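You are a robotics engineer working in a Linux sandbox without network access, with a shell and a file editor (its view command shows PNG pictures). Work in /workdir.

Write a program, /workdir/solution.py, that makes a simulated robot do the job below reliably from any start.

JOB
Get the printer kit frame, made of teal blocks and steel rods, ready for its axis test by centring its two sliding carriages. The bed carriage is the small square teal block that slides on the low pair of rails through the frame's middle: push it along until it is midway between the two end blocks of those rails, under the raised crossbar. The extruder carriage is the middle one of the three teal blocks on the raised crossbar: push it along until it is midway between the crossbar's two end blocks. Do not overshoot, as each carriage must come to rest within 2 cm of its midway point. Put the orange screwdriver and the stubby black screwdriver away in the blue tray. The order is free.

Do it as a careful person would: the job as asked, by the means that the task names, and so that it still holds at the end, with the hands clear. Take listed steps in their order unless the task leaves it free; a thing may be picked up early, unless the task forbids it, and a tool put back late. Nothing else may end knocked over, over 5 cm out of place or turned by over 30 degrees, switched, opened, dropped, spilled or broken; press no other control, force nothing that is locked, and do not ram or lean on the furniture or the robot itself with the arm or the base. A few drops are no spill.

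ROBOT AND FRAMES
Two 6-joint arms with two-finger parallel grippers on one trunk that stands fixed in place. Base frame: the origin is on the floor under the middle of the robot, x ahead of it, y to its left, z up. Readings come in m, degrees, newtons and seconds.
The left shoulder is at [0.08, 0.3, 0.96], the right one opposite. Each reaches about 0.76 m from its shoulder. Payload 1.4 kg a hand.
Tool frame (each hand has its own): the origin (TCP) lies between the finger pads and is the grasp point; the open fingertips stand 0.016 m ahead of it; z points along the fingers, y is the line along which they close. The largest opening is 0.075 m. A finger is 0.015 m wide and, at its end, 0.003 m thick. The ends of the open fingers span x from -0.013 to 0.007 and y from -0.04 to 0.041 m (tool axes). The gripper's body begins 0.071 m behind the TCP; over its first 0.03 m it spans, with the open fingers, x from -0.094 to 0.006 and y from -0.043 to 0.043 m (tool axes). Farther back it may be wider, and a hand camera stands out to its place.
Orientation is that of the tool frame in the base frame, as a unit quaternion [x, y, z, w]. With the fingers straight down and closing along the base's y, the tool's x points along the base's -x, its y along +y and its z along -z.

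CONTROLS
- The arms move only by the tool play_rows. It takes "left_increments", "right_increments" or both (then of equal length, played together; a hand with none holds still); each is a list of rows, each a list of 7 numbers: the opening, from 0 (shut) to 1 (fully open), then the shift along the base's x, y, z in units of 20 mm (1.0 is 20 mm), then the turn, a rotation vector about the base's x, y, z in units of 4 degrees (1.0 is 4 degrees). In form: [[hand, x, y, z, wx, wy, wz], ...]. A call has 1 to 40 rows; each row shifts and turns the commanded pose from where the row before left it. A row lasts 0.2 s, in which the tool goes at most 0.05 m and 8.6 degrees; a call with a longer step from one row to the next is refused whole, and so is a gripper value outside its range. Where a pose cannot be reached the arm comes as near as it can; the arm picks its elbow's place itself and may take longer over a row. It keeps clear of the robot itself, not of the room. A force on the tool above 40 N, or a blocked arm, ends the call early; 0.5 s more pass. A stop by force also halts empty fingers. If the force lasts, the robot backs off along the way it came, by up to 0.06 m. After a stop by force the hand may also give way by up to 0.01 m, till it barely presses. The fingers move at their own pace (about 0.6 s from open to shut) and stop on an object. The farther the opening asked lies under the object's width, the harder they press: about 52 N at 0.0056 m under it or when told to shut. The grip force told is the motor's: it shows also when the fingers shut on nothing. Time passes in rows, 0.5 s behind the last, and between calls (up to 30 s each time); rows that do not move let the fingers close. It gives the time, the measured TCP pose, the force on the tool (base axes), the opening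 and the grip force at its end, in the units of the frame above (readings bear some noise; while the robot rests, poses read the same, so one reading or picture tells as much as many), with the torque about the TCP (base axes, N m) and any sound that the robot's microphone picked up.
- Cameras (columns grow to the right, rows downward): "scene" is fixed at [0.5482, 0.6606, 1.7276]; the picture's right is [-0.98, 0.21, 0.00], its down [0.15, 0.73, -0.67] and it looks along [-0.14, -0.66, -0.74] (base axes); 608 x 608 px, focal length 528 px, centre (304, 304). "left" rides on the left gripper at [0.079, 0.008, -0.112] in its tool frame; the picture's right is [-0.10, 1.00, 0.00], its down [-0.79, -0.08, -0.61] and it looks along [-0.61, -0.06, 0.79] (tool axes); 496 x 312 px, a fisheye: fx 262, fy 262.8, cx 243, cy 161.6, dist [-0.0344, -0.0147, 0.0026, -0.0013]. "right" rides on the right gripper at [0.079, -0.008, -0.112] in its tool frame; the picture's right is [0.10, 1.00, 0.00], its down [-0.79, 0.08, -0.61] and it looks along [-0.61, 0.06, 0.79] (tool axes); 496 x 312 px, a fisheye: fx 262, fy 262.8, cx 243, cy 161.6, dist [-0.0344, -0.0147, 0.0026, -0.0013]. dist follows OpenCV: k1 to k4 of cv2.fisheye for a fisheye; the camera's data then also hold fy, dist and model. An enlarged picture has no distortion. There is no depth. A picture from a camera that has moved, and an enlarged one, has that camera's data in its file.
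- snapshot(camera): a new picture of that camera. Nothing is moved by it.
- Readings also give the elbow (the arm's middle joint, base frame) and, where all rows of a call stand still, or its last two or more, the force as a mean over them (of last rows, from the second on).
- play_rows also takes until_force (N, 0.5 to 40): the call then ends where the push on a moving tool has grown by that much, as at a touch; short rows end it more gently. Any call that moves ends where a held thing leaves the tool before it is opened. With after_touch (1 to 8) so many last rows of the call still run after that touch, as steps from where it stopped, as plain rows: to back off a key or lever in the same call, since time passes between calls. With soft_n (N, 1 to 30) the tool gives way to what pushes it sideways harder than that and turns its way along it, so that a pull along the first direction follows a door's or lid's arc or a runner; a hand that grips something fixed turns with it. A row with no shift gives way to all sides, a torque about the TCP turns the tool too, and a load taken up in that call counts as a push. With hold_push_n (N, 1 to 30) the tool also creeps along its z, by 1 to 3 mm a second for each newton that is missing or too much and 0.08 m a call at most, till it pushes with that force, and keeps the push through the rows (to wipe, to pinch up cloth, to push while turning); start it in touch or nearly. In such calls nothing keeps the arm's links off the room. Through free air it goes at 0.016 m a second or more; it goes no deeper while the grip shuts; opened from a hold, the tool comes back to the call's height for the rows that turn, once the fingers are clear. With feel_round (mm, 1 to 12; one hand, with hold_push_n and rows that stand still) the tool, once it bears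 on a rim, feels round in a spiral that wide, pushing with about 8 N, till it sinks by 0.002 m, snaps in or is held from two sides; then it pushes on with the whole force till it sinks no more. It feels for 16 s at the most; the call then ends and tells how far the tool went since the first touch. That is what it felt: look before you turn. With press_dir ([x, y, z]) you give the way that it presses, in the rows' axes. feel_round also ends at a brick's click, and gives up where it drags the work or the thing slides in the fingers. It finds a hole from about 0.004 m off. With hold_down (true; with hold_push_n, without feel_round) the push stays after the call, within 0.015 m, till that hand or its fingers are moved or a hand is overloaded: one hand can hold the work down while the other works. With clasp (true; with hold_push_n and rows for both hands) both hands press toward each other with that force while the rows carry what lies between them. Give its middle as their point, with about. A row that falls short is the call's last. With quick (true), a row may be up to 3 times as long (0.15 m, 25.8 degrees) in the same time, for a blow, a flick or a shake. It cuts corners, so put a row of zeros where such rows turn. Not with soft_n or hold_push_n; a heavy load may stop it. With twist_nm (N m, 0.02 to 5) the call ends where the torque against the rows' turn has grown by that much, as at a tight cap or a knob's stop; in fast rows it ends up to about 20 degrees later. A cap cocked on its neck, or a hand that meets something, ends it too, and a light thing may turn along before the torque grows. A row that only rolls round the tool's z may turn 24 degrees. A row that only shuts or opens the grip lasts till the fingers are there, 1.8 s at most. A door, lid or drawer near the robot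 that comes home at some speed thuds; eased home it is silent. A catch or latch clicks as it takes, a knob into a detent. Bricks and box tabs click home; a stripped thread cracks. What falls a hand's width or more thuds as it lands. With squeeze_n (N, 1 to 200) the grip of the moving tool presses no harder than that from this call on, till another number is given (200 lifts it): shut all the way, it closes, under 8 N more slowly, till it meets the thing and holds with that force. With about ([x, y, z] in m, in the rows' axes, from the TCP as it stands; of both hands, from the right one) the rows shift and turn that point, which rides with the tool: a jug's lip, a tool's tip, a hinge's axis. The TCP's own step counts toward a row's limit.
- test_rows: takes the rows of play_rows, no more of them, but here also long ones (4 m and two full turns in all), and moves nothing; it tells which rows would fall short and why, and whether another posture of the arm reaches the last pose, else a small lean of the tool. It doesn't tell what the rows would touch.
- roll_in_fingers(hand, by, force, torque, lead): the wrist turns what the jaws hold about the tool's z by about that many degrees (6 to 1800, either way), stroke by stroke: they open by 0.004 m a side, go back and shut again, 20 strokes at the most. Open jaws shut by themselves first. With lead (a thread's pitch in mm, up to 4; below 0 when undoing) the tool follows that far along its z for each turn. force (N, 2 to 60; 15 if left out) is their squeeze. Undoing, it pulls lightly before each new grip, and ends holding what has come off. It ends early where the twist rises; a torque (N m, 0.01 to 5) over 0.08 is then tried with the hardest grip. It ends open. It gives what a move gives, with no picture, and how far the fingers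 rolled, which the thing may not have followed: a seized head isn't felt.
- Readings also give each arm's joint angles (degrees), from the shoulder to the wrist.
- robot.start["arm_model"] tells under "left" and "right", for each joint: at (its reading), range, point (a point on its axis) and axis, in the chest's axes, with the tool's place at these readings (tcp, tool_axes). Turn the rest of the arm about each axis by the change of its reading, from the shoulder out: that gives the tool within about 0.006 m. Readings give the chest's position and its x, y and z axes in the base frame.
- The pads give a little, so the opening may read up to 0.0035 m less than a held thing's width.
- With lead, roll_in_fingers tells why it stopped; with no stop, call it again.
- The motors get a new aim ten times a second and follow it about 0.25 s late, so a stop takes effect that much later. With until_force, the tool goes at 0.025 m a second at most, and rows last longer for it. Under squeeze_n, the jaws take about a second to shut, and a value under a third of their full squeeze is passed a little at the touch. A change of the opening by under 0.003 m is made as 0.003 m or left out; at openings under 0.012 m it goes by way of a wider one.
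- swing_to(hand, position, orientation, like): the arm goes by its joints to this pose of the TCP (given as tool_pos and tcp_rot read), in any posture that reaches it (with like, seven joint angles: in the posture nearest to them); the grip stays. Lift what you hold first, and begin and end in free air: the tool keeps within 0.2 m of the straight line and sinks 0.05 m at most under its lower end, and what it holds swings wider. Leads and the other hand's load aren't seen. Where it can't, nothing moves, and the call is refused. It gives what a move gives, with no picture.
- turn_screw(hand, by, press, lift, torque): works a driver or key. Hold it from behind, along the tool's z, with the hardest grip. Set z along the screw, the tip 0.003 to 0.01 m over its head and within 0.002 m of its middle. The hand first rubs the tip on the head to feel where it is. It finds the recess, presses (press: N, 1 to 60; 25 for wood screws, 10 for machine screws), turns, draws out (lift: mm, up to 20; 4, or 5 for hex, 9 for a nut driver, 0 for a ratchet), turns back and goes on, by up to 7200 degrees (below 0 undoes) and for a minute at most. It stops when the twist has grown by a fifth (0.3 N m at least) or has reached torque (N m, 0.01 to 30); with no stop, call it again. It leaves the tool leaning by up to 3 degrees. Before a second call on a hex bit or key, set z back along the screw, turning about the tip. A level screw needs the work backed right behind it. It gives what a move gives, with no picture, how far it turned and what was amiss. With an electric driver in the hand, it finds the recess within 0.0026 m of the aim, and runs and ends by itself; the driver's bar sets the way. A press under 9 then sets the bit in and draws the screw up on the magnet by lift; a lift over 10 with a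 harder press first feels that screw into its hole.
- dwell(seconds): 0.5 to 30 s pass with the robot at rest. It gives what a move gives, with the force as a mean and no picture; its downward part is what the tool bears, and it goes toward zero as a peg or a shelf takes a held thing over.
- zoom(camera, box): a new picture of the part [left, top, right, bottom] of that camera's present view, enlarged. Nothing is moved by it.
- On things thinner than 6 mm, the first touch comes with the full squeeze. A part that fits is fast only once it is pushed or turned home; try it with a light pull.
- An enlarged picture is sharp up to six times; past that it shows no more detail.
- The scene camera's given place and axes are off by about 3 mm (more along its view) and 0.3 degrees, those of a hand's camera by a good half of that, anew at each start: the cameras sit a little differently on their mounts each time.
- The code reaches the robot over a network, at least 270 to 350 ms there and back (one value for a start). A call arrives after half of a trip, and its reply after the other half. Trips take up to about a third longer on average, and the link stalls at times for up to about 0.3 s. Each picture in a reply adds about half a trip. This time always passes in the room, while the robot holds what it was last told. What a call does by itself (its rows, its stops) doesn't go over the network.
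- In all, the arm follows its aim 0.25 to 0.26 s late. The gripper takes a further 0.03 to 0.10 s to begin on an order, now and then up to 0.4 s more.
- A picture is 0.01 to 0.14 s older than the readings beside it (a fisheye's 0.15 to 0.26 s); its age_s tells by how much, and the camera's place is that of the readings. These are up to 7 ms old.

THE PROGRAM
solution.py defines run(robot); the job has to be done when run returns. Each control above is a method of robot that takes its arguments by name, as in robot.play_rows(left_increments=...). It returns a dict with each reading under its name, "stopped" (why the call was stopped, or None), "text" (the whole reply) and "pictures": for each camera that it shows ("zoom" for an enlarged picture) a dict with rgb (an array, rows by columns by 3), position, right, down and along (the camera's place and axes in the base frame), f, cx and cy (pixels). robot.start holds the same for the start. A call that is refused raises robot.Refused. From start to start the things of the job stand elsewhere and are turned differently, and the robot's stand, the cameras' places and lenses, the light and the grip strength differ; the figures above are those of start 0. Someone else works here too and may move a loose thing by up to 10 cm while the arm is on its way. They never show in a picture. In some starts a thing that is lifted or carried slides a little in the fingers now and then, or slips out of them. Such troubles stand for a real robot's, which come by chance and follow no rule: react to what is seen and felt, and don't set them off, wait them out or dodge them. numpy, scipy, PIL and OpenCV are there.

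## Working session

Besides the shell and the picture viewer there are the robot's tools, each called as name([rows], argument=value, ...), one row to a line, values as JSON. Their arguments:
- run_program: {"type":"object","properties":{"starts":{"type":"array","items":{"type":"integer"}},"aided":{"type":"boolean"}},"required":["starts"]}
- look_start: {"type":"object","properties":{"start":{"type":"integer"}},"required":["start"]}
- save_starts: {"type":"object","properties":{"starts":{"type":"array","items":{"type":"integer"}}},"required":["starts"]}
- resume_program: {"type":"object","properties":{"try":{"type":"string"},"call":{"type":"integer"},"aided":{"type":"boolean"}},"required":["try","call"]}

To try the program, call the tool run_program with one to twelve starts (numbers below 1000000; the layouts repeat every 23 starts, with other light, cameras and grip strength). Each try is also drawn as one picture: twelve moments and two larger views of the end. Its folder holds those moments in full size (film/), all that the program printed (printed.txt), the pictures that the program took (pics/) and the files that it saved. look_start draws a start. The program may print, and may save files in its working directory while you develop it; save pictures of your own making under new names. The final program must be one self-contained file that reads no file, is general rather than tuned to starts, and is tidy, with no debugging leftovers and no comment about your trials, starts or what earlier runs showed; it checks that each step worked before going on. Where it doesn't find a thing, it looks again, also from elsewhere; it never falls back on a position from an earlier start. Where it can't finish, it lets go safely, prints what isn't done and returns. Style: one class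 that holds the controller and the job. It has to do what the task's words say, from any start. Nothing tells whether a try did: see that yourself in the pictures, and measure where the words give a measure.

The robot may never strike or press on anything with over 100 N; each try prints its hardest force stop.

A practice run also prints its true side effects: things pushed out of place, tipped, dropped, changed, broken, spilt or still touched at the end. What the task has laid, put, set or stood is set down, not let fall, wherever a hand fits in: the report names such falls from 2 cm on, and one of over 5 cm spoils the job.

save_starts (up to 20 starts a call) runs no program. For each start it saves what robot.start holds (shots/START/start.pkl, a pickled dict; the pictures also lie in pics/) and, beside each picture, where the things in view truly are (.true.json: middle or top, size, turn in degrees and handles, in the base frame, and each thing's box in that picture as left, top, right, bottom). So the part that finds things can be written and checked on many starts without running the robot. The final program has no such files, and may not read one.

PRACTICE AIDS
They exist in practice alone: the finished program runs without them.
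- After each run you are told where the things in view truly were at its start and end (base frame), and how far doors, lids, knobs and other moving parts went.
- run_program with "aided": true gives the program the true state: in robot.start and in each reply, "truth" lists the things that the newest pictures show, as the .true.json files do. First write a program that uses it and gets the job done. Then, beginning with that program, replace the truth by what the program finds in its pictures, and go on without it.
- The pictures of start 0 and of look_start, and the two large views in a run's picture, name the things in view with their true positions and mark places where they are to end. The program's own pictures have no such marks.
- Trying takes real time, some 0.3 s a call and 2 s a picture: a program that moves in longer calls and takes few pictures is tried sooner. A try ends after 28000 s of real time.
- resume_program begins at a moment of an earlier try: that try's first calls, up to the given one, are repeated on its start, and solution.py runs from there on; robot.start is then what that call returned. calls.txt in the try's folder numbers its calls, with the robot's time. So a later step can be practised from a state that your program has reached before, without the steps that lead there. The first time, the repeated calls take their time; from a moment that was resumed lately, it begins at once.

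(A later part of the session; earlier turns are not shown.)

```bash
cd /workdir; cat src/40_vision.py src/50_things.py
```

```text
    # ---------------------------------------------------------------- cameras

    def camera(self, picture):
        """A picture's colours with its camera's place and lens."""
        return dict(self.colours(picture["rgb"]), rgb=picture["rgb"], eye=np.array(picture["position"], float),
                    axes=np.array([picture[name] for name in ("right", "down", "along")], float).T,
                    focal=np.array([picture["f"], picture.get("fy", picture["f"])]),
                    middle=np.array([picture["cx"], picture["cy"]]),
                    dist=picture["dist"] if picture.get("model") == "fisheye" else None)

    def view(self, name, picture):
        """A picture of the named camera, with how far off that camera may be and where the arms were."""
        view = self.camera(picture)
        middles, radii = [], []
        for side in SIDES:
            balls, sizes, _ = self.arm_balls(side, self.joints(side)[None], self.state[side + "_opening"] / 0.075)
            own = side == name
            keep = np.linalg.norm(balls[0] - view["eye"], axis=1) > (0.05 if own else 0)
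            middles.append(balls[0, keep] + (0 if own else self.shift[side]))
            radii.append(sizes[keep] + (0.002 if own else 0.008))
        view["arms"] = np.vstack(middles), np.concatenate(radii)
        if name == "scene":
            return self.nudged(dict(view, name=name, pivot=view["eye"], spread=np.repeat([0.004, 0.003], 3)), self.scene_error)
        tcp, axes = self.read_pose(name)
        view = dict(view, name=name, pivot=tcp, tool=axes, spread=np.repeat([0.03, 0.008], 3))
        return self.nudged(view, np.r_[axes @ Rotation.from_matrix(self.twist[name]).as_rotvec(), self.shift[name]])

    def snapshot(self, name):
        return self.view(name, self.robot.snapshot(camera=name)["pictures"][name])

    @staticmethod
    def project(view, points):
        """Pixel positions of points; those behind the camera land far outside the picture."""
        local = (points - view["eye"]) @ view["axes"]
        flat = local[..., :2] / np.maximum(local[..., 2:], 1e-4)
        if view["dist"] is not None:
            radius = np.maximum(np.linalg.norm(flat, axis=-1, keepdims=True), 1e-9)
            angle = np.arctan(radius)
            bent = angle * np.polyval(np.r_[view["dist"][::-1], 1.0], angle ** 2)
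            flat = flat * np.where(angle < 1.25, bent / radius, 1e3)
        return view["middle"] + view["focal"] * flat

    @staticmethod
    def sample(image, pixels, outside=np.nan):
        """A one-channel image's values at pixel positions."""
        return ndimage.map_coordinates(image, [pixels[..., 1] - 0.5, pixels[..., 0] - 0.5], order=1, cval=outside)

    def top_view(self, view, image, height, corner, shape, cell):
        """The image as it falls on a level plane: a grid from corner on, rows along x (nan where unseen)."""
        x, y = np.meshgrid(*[corner[i] + cell * np.arange(shape[i]) for i in (0, 1)], indexing="ij")
        return self.sample(image, self.project(view, np.stack([x, y, np.full(x.shape, height)], -1)))

    @staticmethod
    def nudged(view, change):
        """The view with its camera turned about its pivot by change[:3] and shifted by change[3:]."""
        rotation = Rotation.from_rotvec(change[:3]).as_matrix()

        def moved(points):
            return view["pivot"] + (points - view["pivot"]) @ rotation.T + change[3:]

        arms = view["arms"] if view["name"] == "scene" else (moved(view["arms"][0]), view["arms"][1])
        return dict(view, axes=rotation @ view["axes"], eye=moved(view["eye"]), pivot=moved(view["pivot"]), arms=arms)

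    @staticmethod
    def colours(rgb):
        """How surely each pixel is teal, blue or orange (0 to 1), judged against the picture's own greys."""
        level = np.log(cv2.GaussianBlur(rgb.astype(np.float32), (0, 0), 0.7) + 12)
        cool, deep = level[..., 1] - level[..., 0], level[..., 2] - level[..., 1]
        grey = (np.abs(cool + 0.02) < 0.12) & (np.abs(deep + 0.08) < 0.2) & (np.abs(level[..., 1] - 4.75) < 0.55)
        if grey.any():
            cool, deep = cool - np.median(cool[grey]), deep - np.median(deep[grey])

        def ramp(values, low, high):
            return np.clip((values - low) / (high - low), 0, 1)

        teal = ramp(cool, 0.06, 0.22) * ramp(deep - 0.4 * cool, 0.2, 0.12) * ramp(deep, -0.15, -0.05)
        blue = ramp(cool, 0.08, 0.22) * ramp(deep - 0.3 * cool, 0.1, 0.2)
        orange = ramp(deep, -0.2, -0.45) * ramp(cool, -0.02, -0.1) * ramp(deep - 0.9 * cool, 0.0, -0.15)
        return dict(teal=teal, blue=blue, orange=orange, dark=-level.max(-1) - 0.7 * (teal + blue))

    # ---------------------------------------------------------------- fitting outlines

    def box_outline(self, boxes, eye):
        """Points on the outlines of rounded boxes: each one's box, its place in that box and the outward normal."""
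        owners, places, normals = [], [], []
        for index, box in enumerate(boxes):
            seen_from, core = self.spin(eye - box[:3], -box[6]), box[3:6] - ROUNDING
            for along, first, second in itertools.product(range(3), (-1, 1), (-1, 1)):
                across = [(along + 1) % 3, (along + 2) % 3]
                corner = core[across] * (first, second)
                sight = seen_from[across] - corner
                outward = self.unit(np.array([-sight[1], sight[0]]))
                outward *= 1 if outward[0] * first > 0 else -1
                if outward[1] * second < 0:
                    continue
                for step in np.linspace(-1, 1, int(core[along] / 0.004) + 1):
                    place, normal = np.zeros(3), np.zeros(3)
                    place[along] = step * (core[along] - 0.004)
                    place[across], normal[across] = corner + ROUNDING * outward, outward
                    owners.append(index)
                    places.append(place)
                    normals.append(normal)
        return np.array(owners), np.array(places), np.array(normals)

    def on_boxes(self, boxes, owners, places):
        return boxes[owners, :3] + self.spin(places, boxes[owners, 6])

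    def find_edges(self, image, pixels, outward, reach):
        """Where the image falls from 1 to 0 along each outward line (pixels per metre), and whether it does."""
        blur = max(0.002, 1.5 / np.median(np.linalg.norm(outward, axis=1)))
        steps = np.arange(-int(4 * reach / blur) - 4, int(4 * reach / blur) + 5) * blur / 4
        profile = self.sample(image, pixels[:, None] + outward[:, None] * steps[:, None])
        fall = np.nan_to_num(ndimage.correlate1d(profile, np.r_[np.ones(4), 0, -np.ones(4)] / 4, axis=1))[:, 4:-4]
        steps = steps[4:-4]
        best = (np.minimum(fall, 0.6) + 0.5 * fall - 0.5 * (steps / reach) ** 2).argmax(1)
        found = (fall[np.arange(len(best)), best] > 0.45) & (best > 0) & (best < len(steps) - 1)
        return pixels + outward * steps[best, None], found

    def fit_outline(self, image, outline, spread, reaches, start=None):
        """Fit unknowns with the given spreads so that an outline meets the edges of the image.

        outline(unknowns) picks the points in sight and returns a function that gives their pixels
        for any unknowns, pushed outward by a given length.  The result holds the unknowns, their
        remaining spreads, the number of points that met an edge and the number that should have.
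        """
        unknowns = np.zeros(len(spread)) if start is None else np.array(start, float)
        left, met, due = np.array(spread, float), 0, 0
        for reach in reaches:
            draw = outline(unknowns)
            pixels = draw(unknowns, 0.0)
            due = len(pixels)
            if due < 8:
                return unknowns, left, 0, due
            outward = (draw(unknowns, 0.001) - pixels) * 1000
            edges, found = self.find_edges(image, pixels, outward, reach)
            across = outward / (outward ** 2).sum(1, keepdims=True)
            slopes = np.stack([((draw(unknowns + step, 0.0) - pixels) * across).sum(1) / 1e-4
                               for step in np.eye(len(spread)) * 1e-4], 1)
            gaps, change = ((edges - pixels) * across).sum(1), np.zeros(len(spread))
            noise = max(0.0015, reach / 4)
            for _ in range(6):
                weights = found / (1 + ((gaps - slopes @ change) / noise) ** 2) ** 2 / (2 * noise) ** 2
                normal = slopes.T @ (slopes * weights[:, None]) + np.diag(1 / np.square(spread))
                change = np.linalg.solve(normal, slopes.T @ (weights * gaps) - unknowns / np.square(spread))
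            unknowns = unknowns + change
            left = np.sqrt(np.diag(np.linalg.inv(normal)))
            met = int((found & (np.abs(gaps - slopes @ change) < 0.002)).sum())
        return unknowns, left, met, due

    def in_sight(self, view, points, boxes):
        """Which points lie in the picture with neither one of the boxes nor an arm in front of them."""
        pixels = self.project(view, points)
        seen = ((pixels > 4) & (pixels < np.array(view["rgb"].shape[1::-1]) - 4)).all(1)
        seen &= self.ray_entry(view["eye"], points, boxes).min(1) > 0.98
        sight = points - view["eye"]
        for middle, radius in zip(*view["arms"]):
            part = np.clip(sight @ (middle - view["eye"]) / (sight ** 2).sum(1), 0, 1)
            seen &= np.linalg.norm(view["eye"] + part[:, None] * sight - middle, axis=1) > radius
        return seen

    def fit_boxes(self, view, colour, arrange, drawn, spread, reaches, start=None):
        """Fit boxes of one colour to a view, along with the camera's turn and shift (the last six unknowns).

        arrange(unknowns) gives all boxes: the first drawn ones have the colour, the others only hide things.
        """
        def outline(unknowns):
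            moved, boxes = self.nudged(view, unknowns[-6:]), arrange(unknowns)
            owners, places, normals = self.box_outline(boxes[:drawn], moved["eye"])
            points = self.on_boxes(boxes, owners, places + 0.003 * normals)
            keep = self.in_sight(moved, points, boxes)
            keep &= np.isinf(self.ray_entry(moved["eye"], points, boxes[:drawn])).all(1)

            def draw(trial, push):
                on_edges = self.on_boxes(arrange(trial), owners[keep], (places + push * normals)[keep])
                return self.project(self.nudged(view, trial[-6:]), on_edges)
            return draw

        return self.fit_outline(view[colour], outline, np.r_[spread, view["spread"]], reaches, start)

    def fit_frame(self, view, frame, slid, spread, reaches, start=None):
        """Fit the teal blocks to a view.  The first unknowns: the frame's pose (3) and the carriages (2)."""
        return self.fit_boxes(view, "teal", lambda change: self.frame_boxes(frame + change[:3], slid + change[3:5]),
                              len(BLOCKS), spread, reaches, start)

    # ---------------------------------------------------------------- finding the frame

    def frame_guesses(self, view):
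        """Frame poses at which the fixed blocks fall on teal pixels, best first."""
        cell, corner, size, pad = 0.01, np.array([-0.2, -1.0]), (140, 200), 40
        teal = cv2.GaussianBlur(view["teal"], (0, 0), view["focal"][0] / 200)
        layers = [np.nan_to_num(self.top_view(view, teal - 0.25, block[2], corner - pad * cell,
                                              np.add(size, 2 * pad), cell)) for block in BLOCKS[2:]]
        angles = np.radians(np.arange(0, 360, 3))
        scores = np.zeros((len(angles),) + size)
        for score, angle in zip(scores, angles):
            for layer, (i, j, _) in zip(layers, np.round(self.spin(BLOCKS[2:, :3], angle) / cell).astype(int) + pad):
                score += layer[i:i + size[0], j:j + size[1]]
        peaks = np.argwhere((scores == ndimage.maximum_filter(scores, 7, mode="wrap")) & (scores > 0.6 * scores.max()))
        peaks = sorted(peaks, key=lambda peak: -scores[tuple(peak)])[:5]
        return [np.r_[corner + cell * peak[1:], angles[peak[0]]] for peak in peaks]

    def carriage_guesses(self, view, frame):
        """For each carriage, the place on its rails where its outline best parts teal from other colours."""
        teal, guesses = view["teal"], np.zeros(2)
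        for carriage in CARRIAGES.values():
            ways, scores = np.arange(-carriage["travel"], carriage["travel"], 0.004), []
            for way in ways:
                boxes = self.frame_boxes(frame, np.full(2, way))
                own = boxes[[carriage["index"]]]
                owners, places, normals = self.box_outline(own, view["eye"])
                inside, outside = (self.on_boxes(own, owners, places + push * normals) for push in (-0.005, 0.005))
                free = np.isinf(self.ray_entry(view["eye"], inside, boxes[2:len(BLOCKS)])).all(1)
                inside, outside = (self.sample(teal, self.project(view, points), 0) for points in (inside, outside))
                scores.append(((inside - outside) * free).mean())
            guesses[carriage["index"]] = ways[np.argmax(scores)]
        return guesses

    def locate_frame(self, view):
        """Search a view for the frame: its pose, its carriages, the camera's error and how many points agree."""
        spread = [0.03, 0.03, 0.1, 0.02, 0.02]
        best = None
        for guess in self.frame_guesses(view):
            slid = self.carriage_guesses(view, guess)
            unknowns, left, met, due = self.fit_frame(view, guess, slid, spread, (0.025, 0.018, 0.012, 0.008, 0.005, 0.004))
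            if best is None or met - 0.3 * due > best["score"]:
                best = dict(frame=guess + unknowns[:3], slid=slid + unknowns[3:5], error=unknowns[5:],
                            left=left, met=met, due=due, score=met - 0.3 * due)
        return best

    def rough_turn(self, view):
        """The turn of a hand camera about the TCP that best lays the blocks' outlines on the picture."""
        boxes = self.frame_boxes()
        owners, places, normals = self.box_outline(boxes[:len(BLOCKS)], view["eye"])
        inside, outside = (self.on_boxes(boxes, owners, places + push * normals) for push in (-0.008, 0.008))
        seen = self.in_sight(view, outside, boxes)
        turns = np.radians(list(itertools.product(range(-8, 9, 2), repeat=3)))
        rotations = Rotation.from_rotvec(turns).as_matrix()
        inside, outside = (self.sample(view["teal"], self.project(view, view["pivot"] + (points[seen] - view["pivot"]) @ rotations), 0)
                           for points in (inside, outside))
        return turns[((inside - outside).sum(1) - 100 * (turns ** 2).sum(1)).argmax()]

    def register(self, view, slid, doubt):
        """Fit a view's camera and the carriages to the frame; the view as corrected, and the fit."""
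        start = np.zeros(11)
        if view["name"] != "scene":
            start[5:8] = self.rough_turn(view)
        unknowns, left, met, due = self.fit_frame(view, self.frame, slid, np.r_[np.full(3, 1e-5), doubt, doubt],
                                                  (0.02, 0.014, 0.01, 0.006, 0.004, 0.003), start)
        fit = dict(slid=slid + unknowns[3:5], doubt=left[3:5], error=unknowns[5:], left=left[5:], met=met, due=due,
                   score=met - 0.3 * due, good=met >= max(25, 0.4 * due))
        return (self.nudged(view, fit["error"]) if fit["good"] else view), fit

    def correct_hand(self, side, error):
        """Take over the error that a fit has found in a hand camera's place."""
        axes = self.read_pose(side)[1]
        self.shift[side] = self.shift[side] + error[3:]
        self.twist[side] = axes.T @ Rotation.from_rotvec(error[:3]).as_matrix() @ axes @ self.twist[side]

    def sight_frame(self, side):
        """Look through a hand's camera and learn from the frame where that hand truly is."""
        view, fit = self.register(self.snapshot(side), self.slid, 0.004)
        if fit["good"]:
            self.correct_hand(side, fit["error"])
        return view

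    def gauge(self, view, carriage):
        """Measure a carriage's way from its midway point; returns whether the view shows it well enough."""
        index = carriage["index"]
        corrected, fit = self.register(view, self.slid, 0.012)
        guess = self.carriage_guesses(corrected, self.frame)[index]
        if abs(guess - fit["slid"][index]) > 0.006:
            rival = self.register(view, np.where(np.arange(2) == index, guess, self.slid), 0.012)[1]
            fit = rival if rival["score"] > fit["score"] + 2 else fit
        if not fit["good"] or fit["doubt"][index] > 0.004:
            return False
        if view["name"] != "scene":
            self.correct_hand(view["name"], fit["error"])
        self.slid[index] = fit["slid"][index]
        return True

    def zoom(self, points, margin=0.03):
        """An enlarged scene picture of the place where the points are; None if it lies out of view."""
        whole = self.camera(self.robot.start["pictures"]["scene"])
        size = min(whole["rgb"].shape[:2])
        pixels = self.project(whole, np.reshape(points, (-1, 3))).clip(0, size)
        low, high = pixels.min(0), pixels.max(0)
        border = margin * whole["focal"][0] / np.linalg.norm(np.reshape(points, (-1, 3)).mean(0) - whole["eye"])
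        width = int(np.clip((high - low).max() + 2 * border, size / 5, size))
        left, top = np.clip((low + high - width) / 2, 0, size - width).astype(int).tolist()
        reply = self.robot.zoom(camera="scene", box=[left, top, left + width, top + width])
        return self.view("scene", reply["pictures"]["zoom"])

    # ---------------------------------------------------------------- finding the screwdrivers and the tray

    def plan_view(self, view, images, height, spot, reach, cell):
        """The images on a level square round spot as seen from above, nan where hidden, and the square's corner."""
        count = 4 * int(reach / cell / 2)
        corner = spot[:2] - cell * count / 2
        coarse = corner + cell * (4 * np.indices((count // 4,) * 2).reshape(2, -1).T + 1.5)
        boxes = self.frame_boxes() + np.r_[0, 0, 0, np.full(3, 0.002), 0]
        seen = self.in_sight(view, np.c_[coarse, np.full(len(coarse), height)], boxes)
        seen = seen.reshape(count // 4, -1).repeat(4, 0).repeat(4, 1)
        maps = [self.top_view(view, image, height, corner, seen.shape, cell) for image in images]
        return [np.where(seen, one, np.nan) for one in maps], corner

    def tool_maps(self, view, tool, height, spot, reach):
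        """Maps round spot of a screwdriver's colour, of its slope and of how all edges lie, and their corner.

        Directions are complex numbers; that of an edge is squared, so that it is the same whichever side is darker.
        """
        red, green, blue = np.moveaxis(np.log(view["rgb"].astype(np.float32) + 12), -1, 0)
        (colour, *channels), corner = self.plan_view(
            view, [view[tool["colour"]], green, 1.5 * (red - green), 1.5 * (blue - green)], height, spot, reach, CELL)

        def blurred(values, width):
            return ndimage.gaussian_filter(values, width, radius=2)

        def slope(values):
            along_x, along_y = np.gradient(values, CELL)
            return along_x + 1j * along_y

        squares = np.array([slope(blurred(values, width)) ** 2 for values, width in zip(channels, (0.6, 1.0, 1.0))])
        edges = blurred(squares.sum(0), 0.9) * (blurred(np.abs(squares).sum(0), 0.9) + FAINT ** 2) ** -1
        return colour, slope(colour) * np.hypot(np.abs(slope(colour)), FAINT) ** -1, edges, corner

    def tool_probes(self, tool, slant):
        """Points round a handle's outline, their normals, and points along the shaft, from the grip point.

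        All are complex numbers on the level of the screwdriver's axis.  slant is the sideways run of the line
        of sight for each unit of its drop, in the screwdriver's own axes.
        """
        along = np.arange(0, tool["handle"], 0.001)
        round_it = np.linspace(0, 2 * np.pi, 24, endpoint=False)
        disc = np.sin(round_it) * slant + np.cos(round_it) * 1j
        discs = np.interp(along, *tool["profile"].T)[:, None] * disc + along[:, None] - tool["hold"]
        hull = cv2.convexHull(np.float32([discs.real.ravel(), discs.imag.ravel()]).T.copy() / CELL)[:, 0] @ [CELL, CELL * 1j]
        hull = np.roll(hull, -hull.real.argmin())
        hull = np.r_[hull, hull[0]]
        marks = np.r_[0, np.cumsum(np.abs(np.diff(hull)))]
        rim = np.interp((np.arange(RIM_PROBES) / RIM_PROBES - 1 / 12) % 1 * marks[-1], marks, hull)
        normals = 1j * (np.roll(rim, 1) - np.roll(rim, -1))
        first, last = tool["profile"][-2:, 0] - tool["hold"]
        shaft = np.linspace(min(max(rim.real.max(), first) + 0.002, last - 0.004), last - 0.002, 10)
        return rim, normals / np.abs(normals), shaft + 1j * np.resize([1, -1], 10) * 0.0015

    @staticmethod
    def known_mean(values, otherwise=0.0, weight=0.25):
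        """The mean of the last axis, in which each unknown value counts, with a small weight, as otherwise."""
        weights = np.where(np.isfinite(values), 1.0, weight)
        return (np.nan_to_num(values, nan=otherwise) * weights).sum(-1) / weights.sum(-1)

    def tool_fit(self, maps, probes, poses):
        """How well a screwdriver fits the maps at each pose: a closed outline of its colour, and a lone shaft."""
        (colour, slope, edges, corner), (rim, normals, shaft) = maps, probes
        heading = np.exp(1j * poses[:, 2:])

        def at(values, points):
            cells = ((poses[:, :2] - corner) @ [[1], [1j]] + heading * points) / CELL + 0.5 + 0.5j
            return values[tuple(part.astype(int).clip(0, len(values) - 1) for part in (cells.real, cells.imag))]

        def lengthwise(points):
            return self.known_mean(-(at(edges, points) * heading.conj() ** 2).real)

        def weakest(values, otherwise):
            sixths = self.known_mean(values.reshape(len(poses), 6, -1), otherwise, 1.0)
            return np.sort(sixths)[:, :2].mean(1)

        inward = -(at(slope, rim) * (normals * heading).conj()).real
        aligned = (at(edges, rim) * (normals * heading).conj() ** 2).real
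        filled = np.clip(2 * (at(colour, rim - 0.004 * normals) - at(colour, rim + 0.005 * normals)), -1, 1)
        return (0.25 * self.known_mean(inward * np.abs(inward)) + 0.08 * weakest(filled, 0.6)
                + 0.16 * self.known_mean(aligned) + 0.23 * weakest(aligned, 0.45) + 0.11 * np.isfinite(aligned).mean(1)
                + 0.2 * lengthwise(shaft) - 0.17 * lengthwise(shaft.real + 5j * shaft.imag))

    def find_tool(self, view, tool, spot, reach):
        """The pose within reach of spot at which a screwdriver best fits the view, and how well (about 0 to 1)."""
        height = TABLE + self.radius(tool)
        maps = self.tool_maps(view, tool, height, spot, reach + 0.09)
        colour, corner = maps[0], maps[-1]

        def best_of(poses, near):
            slant = (near[:2] - view["eye"][:2]) @ [1, 1j] / (view["eye"][2] - height) * np.exp(-1j * near[2])
            merits = self.tool_fit(maps, self.tool_probes(tool, slant), poses)
            return poses[merits.argmax()], merits.max()

        steps = np.arange(-reach, reach, 0.003)
        places = spot[:2] + np.array(list(itertools.product(steps, steps)))
        stands_out = np.nan_to_num(colour - ndimage.grey_opening(np.nan_to_num(colour, nan=-9), 45)) > 0.25
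        places = places[ndimage.maximum_filter(stands_out, 11)[tuple(((places - corner) / CELL).astype(int).T)]]
        places = places[np.linalg.norm(places - view["eye"][:2], axis=1) < 1.7 * (view["eye"][2] - height)]
        fits = []
        for tile in np.unique(places // 0.08, axis=0):
            near = places[(places // 0.08 == tile).all(1)]
            fits += [best_of(np.c_[near, np.full(len(near), angle)], np.r_[near.mean(0), angle])
                     for angle in np.radians(np.arange(0, 360, 10))]
        stencil = np.array(list(itertools.product(range(-2, 3), repeat=3))) * [0.001, 0.001, 0.04]
        for count, size in ((16, 1.2), (8, 0.8), (4, 0.4)):
            fits = [best_of(pose + size * stencil, pose) for pose, _ in sorted(fits, key=lambda fit: -fit[1])[:count]]
        return max(fits, key=lambda fit: fit[1], default=(None, 0.0))

    @staticmethod
    def tray_box(pose):
        return np.r_[pose[:2], TABLE + TRAY[2], TRAY, pose[2]][None]

    def find_tray(self, view, spot, reach):
        """The tray's pose within reach of spot, how well its outline fits (0 to 1) and the camera's error."""
        cell, border = 0.004, 25
        (blue,), corner = self.plan_view(view, [view["blue"]], TABLE + TRAY[2], spot, reach + border * cell, cell)
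        x, y = cell * (np.indices((2 * border + 1,) * 2) - border)
        guesses = []
        for angle in np.radians(np.arange(0, 180, 10)):
            beyond = (np.abs(self.spin(np.stack([x, y, x], -1), -angle)[..., :2]) - TRAY[:2] - 0.004).max(-1)
            shape = (beyond < 0) - 1.0 * (np.abs(beyond - 0.008) < 0.008)
            match = cv2.filter2D(np.nan_to_num(blue - 0.4), -1, shape)[border:-border, border:-border]
            place = corner + cell * (border + np.array(np.unravel_index(match.argmax(), match.shape)))
            guesses.append((match.max(), *place, angle))
        fits = []
        for quarter in (0, np.pi / 2):
            guess = np.array(max(guesses)[1:]) + [0, 0, quarter]
            unknowns, _, met, due = self.fit_boxes(
                view, "blue", lambda change: np.vstack([self.tray_box(guess + change[:3]), self.frame_boxes()]),
                1, [0.03, 0.03, 0.3], (0.02, 0.014, 0.01, 0.006, 0.004, 0.003))
            fits.append((guess + unknowns[:3], met / (0.75 * due + 18), unknowns[3:]))
        return max(fits, key=lambda fit: fit[1])
```

```bash
cd /workdir; cat src/55_search.py src/60_push.py src/80_job.py src/99_tail.py
```

```text
    # ---------------------------------------------------------------- searching the table

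    def find(self, view, name, spot, reach):
        """The pose at which the named thing best fits a view near spot, how well, and the camera's error."""
        if name == TRAY_NAME:
            return self.find_tray(view, spot, reach)
        return *self.find_tool(view, SCREWDRIVERS[name], spot, reach), np.zeros(6)

    def spot(self, view, name, spot=None):
        """Seek a thing in a view, where it is expected and then round spot; its best pose and that pose's merit.

        A pose that is sure enough is noted; what lies in the tray goes along with the tray.
        """
        expected, fits = self.poses.get(name), []
        if expected is not None:
            pose, merit, error = self.find(view, name, expected, 0.02)
            fits.append((pose, merit + SURE - LIKELY, error))
        if expected is None or merit < SURE:
            fits.append(self.find(view, name, expected if spot is None else spot, 0.14))
        pose, merit, error = max(fits, key=lambda fit: fit[1])
        if merit > SURE:
            if name == TRAY_NAME and expected is not None:
                for inside in filter(self.in_tray, SCREWDRIVERS):
                    self.poses[inside] = self.poses[inside] + (pose - expected) * [1, 1, 0]
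            self.poses[name] = self.hints[name] = pose
            if view["name"] != "scene":
                self.correct_hand(view["name"], error)
                view.update(self.nudged(view, error))
        return pose, merit

    def in_tray(self, name):
        """Whether both ends of a screwdriver are known to lie within the tray."""
        if name not in self.poses or TRAY_NAME not in self.poses:
            return False
        ends = self.placed(self.tool_balls(SCREWDRIVERS[name])[[0, -1], :3], self.poses[name]) + (TABLE + 0.01) * UP
        return bool((self.box_distance(ends, self.tray_box(self.poses[TRAY_NAME])) < 0).all())

    def table_cells(self, name):
        """Points of the table within reach, and how likely the named thing is to lie at each."""
        cells = np.array(list(itertools.product(np.arange(0.17, 0.75, 0.02), np.arange(-0.7, 0.71, 0.02), [TABLE + 0.01])))
        cells = cells[np.min([np.hypot(*(cells - arm["base"]).T[:2]) for arm in self.arms.values()], axis=0) < 0.66]
        gap = self.box_distance(cells, self.frame_boxes()[2:len(BLOCKS)])
        inside = (np.abs(self.spin(cells - np.r_[self.frame[:2], 0], -self.frame[2])[:, :2]) < 0.2).all(1)
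        chance = np.exp(-gap / 0.12) * (gap > 0.01) * np.where(inside, 0.2, 1.0)
        if name in self.hints:
            chance = 0.02 * chance + self.bump(cells, self.hints[name], 0.07)
        return cells, chance

    @staticmethod
    def bump(cells, spot, width):
        return np.exp(-((cells[:, :2] - spot[:2]) ** 2).sum(1) / (2 * width ** 2))

    @staticmethod
    def likeliest_square(cells, chance, reach):
        """The middle of the square of cells with the greatest chance, and which cells lie in it."""
        within = (np.abs(cells[:, None, :2] - cells[:, :2]) < reach).all(2)
        best = (within @ chance).argmax()
        return cells[best], within[best]

    def vantage(self, cells, chance, sides, least_dip):
        """The arm and joints from which a hand camera sees the likeliest cells, and those cells."""
        boxes, options, count = self.frame_boxes(), [], 3000
        for side in sides:
            axes = Rotation.from_euler("ZYZ", self.random.uniform((0, 90 + least_dip, 0), (360, 180, 360), (count, 3)), degrees=True).as_matrix()
            eyes = cells[self.random.choice(len(cells), count, p=chance / chance.sum())]
            eyes = eyes - self.random.uniform(0.21, 0.3, (count, 1)) * (axes @ HAND_GAZE)
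            joints, slack = self.reach(side, eyes - axes @ HAND_EYE, axes)
            able = np.flatnonzero(slack > 0.2)
            for pick in able[self.clearance(side, joints[able]) > 0.04][:120]:
                sight = (cells - eyes[pick]) @ axes[pick]
                seen = (self.unit(sight * [1, 0.45, 1]) @ HAND_GAZE > 0.965) & (np.linalg.norm(sight, axis=1) < 0.33)
                seen[seen] = self.ray_entry(eyes[pick], cells[seen], boxes).min(1) > 1
                options.append((chance[seen].sum(), side, joints[pick], seen))
        if not options:
            raise Unfinished("no place to look from")
        return max(options, key=lambda option: option[0])[1:]

    def search(self, name):
        """Find a thing on the table: in enlarged scene pictures while they promise enough, then through the hands."""
        if not self.hold:
            self.park(*SIDES)
        cells, chance = self.table_cells(name)
        whole = self.snapshot("scene")
        in_scene = self.in_sight(whole, cells, self.frame_boxes())
        if name == TRAY_NAME:
            chance *= 0.02 + self.sample(whole["blue"], self.project(whole, cells), 0)
        for _ in range(LOOKS):
            spot, square = self.likeliest_square(cells, chance * in_scene, 0.12)
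            if (chance * in_scene)[square].sum() > 0.07 * chance.sum():
                view, seen, lure = self.zoom(cells[square], 0.05), square & in_scene, 15
                in_scene &= ~square
            else:
                side, joints, seen = self.vantage(cells, chance, [self.hold["side"]] if self.hold else SIDES, 55)
                self.park(self.other(side))
                self.travel(side, joints)
                view, lure = self.sight_frame(side), 6
                spot, square = self.likeliest_square(cells, chance * seen, 0.12)
                in_scene[:] = False
            pose, merit = self.spot(view, name, spot)
            if merit > SURE:
                return
            chance[seen & square] *= 0.1
            if merit > LIKELY:
                chance *= 1 + lure * self.bump(cells, pose, 0.025)
        self.poses.pop(name, None)
        raise Unfinished(f"the {name} was not found")

    def sight(self, side, *names):
        """Look for things below a hand, and search for those it does not see; whether all lay where expected."""
        view, expected = self.sight_frame(side), dict(self.poses)
        missing = [name for name in names if self.spot(view, name, self.hints[name])[1] <= SURE]
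        for name in missing:
            self.search(name)
        return not missing and all(name in expected and np.hypot(*(self.poses[name] - expected[name])[:2]) < 0.025
                                   for name in names)

    # ---------------------------------------------------------------- pushing a carriage

    def pushing_tcp(self, carriage, back, axes):
        """For each set of tool axes, the TCP at which the shut fingers touch the centred carriage from side back."""
        middle = self.placed(BLOCKS[carriage["index"], :3] + carriage["part"], self.frame)
        part = np.r_[middle, carriage["size"], BLOCKS[carriage["index"], 6] + self.frame[2]][None]
        fingers = self.hand_balls(0.0)[:FINGER_BALLS]
        aim = middle + self.spin(carriage["aim"], self.frame[2]) - axes @ carriage["touch"]
        balls = aim[:, None] + fingers[:, :3] @ axes.transpose(0, 2, 1)
        leads = np.arange(0.02, 0.08, 0.001)
        gaps = (self.box_distance(balls + leads[:, None, None, None] * back, part) - 0.85 * fingers[:, 3]).min(2)
        return aim + leads[(gaps < 0).sum(0).clip(0, len(leads) - 1), None] * back

    def plan_push(self, carriage):
        """The roomiest way to push a carriage to its midway point."""
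        index, way = carriage["index"], self.slid[carriage["index"]]
        back = self.spin(np.sign(way) * carriage["axis"], self.frame[2])
        turns = np.array(list(itertools.product(range(0, 360, 4), carriage["dips"], range(0, 360, 15))), float)
        options = Rotation.from_euler("ZYZ", turns + [0, 90, 0], degrees=True).as_matrix()
        if carriage["with_tips"]:
            square = options[:, :, 2] @ -back + 0.4
        else:
            square = options[:, :, 0] @ -back - np.abs(options[:, 2, 0])
        options, square = options[square > 0.45], square[square > 0.45]
        centred = self.pushing_tcp(carriage, back, options)
        away = self.unit(UP * carriage["with_tips"] - options[:, :, 2])
        behind = centred + (abs(way) + RUN_UP) * back
        stations = [(behind + 0.07 * away, way), (behind, way), (centred + abs(way) / 2 * back, way / 2), (centred, 0.0)]
        plans = []
        for side in SIDES:
            joints, slack = zip(*[self.reach(side, tcp, options) for tcp, _ in stations])
            able = np.flatnonzero(np.min(slack, axis=0) > 0)
            if not len(able):
                continue
            fingers, body = [], []
            for q, (_, at) in zip(joints, stations):
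                boxes = self.frame_boxes(slid=np.where(np.arange(2) == index, at, self.slid))
                body.append(self.clearance(side, q[able], 0.0, boxes=boxes, skip=FINGER_BALLS))
                fingers.append(self.clearance(side, q[able], 0.0, boxes=np.delete(boxes, carriage["rides"][0], axis=0),
                                              skip=FINGERTIP_BALLS * carriage["with_tips"]))
            fingers, body, slack = np.min(fingers, axis=0), np.min(body, axis=0), np.min(slack, axis=0)[able]
            merit = (np.minimum(fingers, 0.02) + np.minimum(body, 0.04) + 0.04 * np.minimum(slack, 0.3)
                     + 0.06 * np.minimum(square[able], 0.95) - 0.002 * np.abs(joints[1][able, 4:]).sum(1))
            best = np.where(np.minimum(fingers, body) > 0.006, merit, -np.inf).argmax()
            if min(fingers[best], body[best]) > 0.006:
                pick = able[best]
                plans.append(dict(side=side, axes=options[pick], centred=centred[pick], away=away[pick], back=back,
                                  joints=joints[0][pick], merit=merit[best], dbg=(fingers[best], body[best], slack[best], square[pick])))
        if not plans:
            raise Unfinished("neither hand can get behind it")
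        return max(plans, key=lambda plan: plan["merit"])

    def carriage_zoom(self, carriage):
        return self.zoom(self.frame_boxes()[[carriage["index"], *carriage["ends"]], :3], 0.06)

    def push(self, carriage):
        """Bring the shut fingers behind a carriage, push it to its midway point and draw back."""
        plan = self.plan_push(carriage)
        side, back, axes = plan["side"], plan["back"], plan["axes"]
        behind = plan["centred"] + (abs(self.slid[carriage["index"]]) + RUN_UP) * back
        self.park(self.other(side))
        self.set_grip(side, 0.0)
        self.travel(side, plan["joints"])
        try:
            for away in (0.035, 0.0):
                self.sight_frame(side)
                self.settle(side, behind + away * plan["away"], axes)
            self.nudge(carriage, plan)
        finally:
            tcp = self.pose(side)[0]
            tcp = tcp + np.clip((behind - tcp) @ back, 0.0, 0.03) * back
            self.glide(side, tcp)
            self.settle(side, tcp + 0.07 * plan["away"], axes, 2)

    def nudge(self, carriage, plan):
        """Push along the rails in shrinking steps, with a look at the carriage after each."""
        index, side, back = carriage["index"], plan["side"], plan["back"]
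        sense, way = np.sign(self.slid[index]), abs(self.slid[index])
        reckoned = plan["centred"] - self.shift[side]
        lag = 0.0
        for _ in range(10):
            left = (self.read_pose(side)[0] - reckoned) @ back
            if left < way - 0.005:
                self.slid[index] = sense * (left + lag)
                if self.gauge(self.carriage_zoom(carriage), carriage) or self.gauge(self.snapshot(side), carriage):
                    lag = min(sense * self.slid[index] - left, 0.012)
            left += lag
            if left < 0.004 or self.glide(side, self.pose(side)[0] - max(0.55 * left, min(left, 0.01)) * back, speed=0.03):
                return

    def measure(self, carriage):
        """Measure a carriage's way from its midway point: with the scene camera, or else with a hand's."""
        self.park(*SIDES)
        view, block = self.carriage_zoom(carriage), self.frame_boxes()[[carriage["index"]]]
        corners = self.on_boxes(block, np.zeros(8, int), CORNERS * (block[0, 3:6] + 0.006))
        for _ in range(4):
            if self.gauge(view, carriage):
                return abs(self.slid[carriage["index"]])
            side, joints, _ = self.vantage(corners, np.ones(8), SIDES, 0)
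            self.park(self.other(side))
            self.travel(side, joints)
            view = self.snapshot(side)
        raise Unfinished("no camera shows where it stands")

    def centre(self, name):
        """Push a carriage until a look shows it at its midway point."""
        carriage = CARRIAGES[name]
        way = self.measure(carriage)
        for _ in range(3):
            if way <= CENTRED:
                break
            try:
                self.push(carriage)
            except Unfinished:
                if self.measure(carriage) > TOLERATED:
                    raise
                return
            way = self.measure(carriage)
        if way > TOLERATED:
            raise Unfinished(f"it rests {way * 100:.1f} cm from its midway point")

    # ---------------------------------------------------------------- the job

    def find_frame(self):
        """Find the printer frame and its carriages: with the scene camera, or else with a hand's."""
        for name in ("scene", "scene", *SIDES):
            found = self.locate_frame(self.snapshot(name))
            if found and found["met"] > max(40, 0.4 * found["due"]):
                self.frame, self.slid = found["frame"], found["slid"]
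                if name == "scene":
                    self.scene_error = found["error"]
                return
        raise Unfinished("the printer frame was not found")

    def run(self):
        """Do each step, then go over them all again until a round finds every one in order."""
        try:
            self.find_frame()
        except Unfinished as reason:
            print(f"Nothing is done: {reason}.")
            return
        steps = [(name, self.centre) for name in CARRIAGES] + [(name, self.put_away) for name in SCREWDRIVERS]
        for rounds in range(3):
            undone = {}
            for name, step in steps:
                try:
                    step(name)
                except Unfinished as reason:
                    undone[name] = reason
            if rounds and not undone:
                break
        try:
            self.park(*SIDES)
        except Unfinished as reason:
            undone["clearing the hands"] = reason
        for name, reason in undone.items():
            print(f"Not done: {name}: {reason}.")
        if not undone:
            print("Both carriages are centred and both screwdrivers lie in the blue tray.")


def run(robot):
    PrinterKitJob(robot).run()
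```

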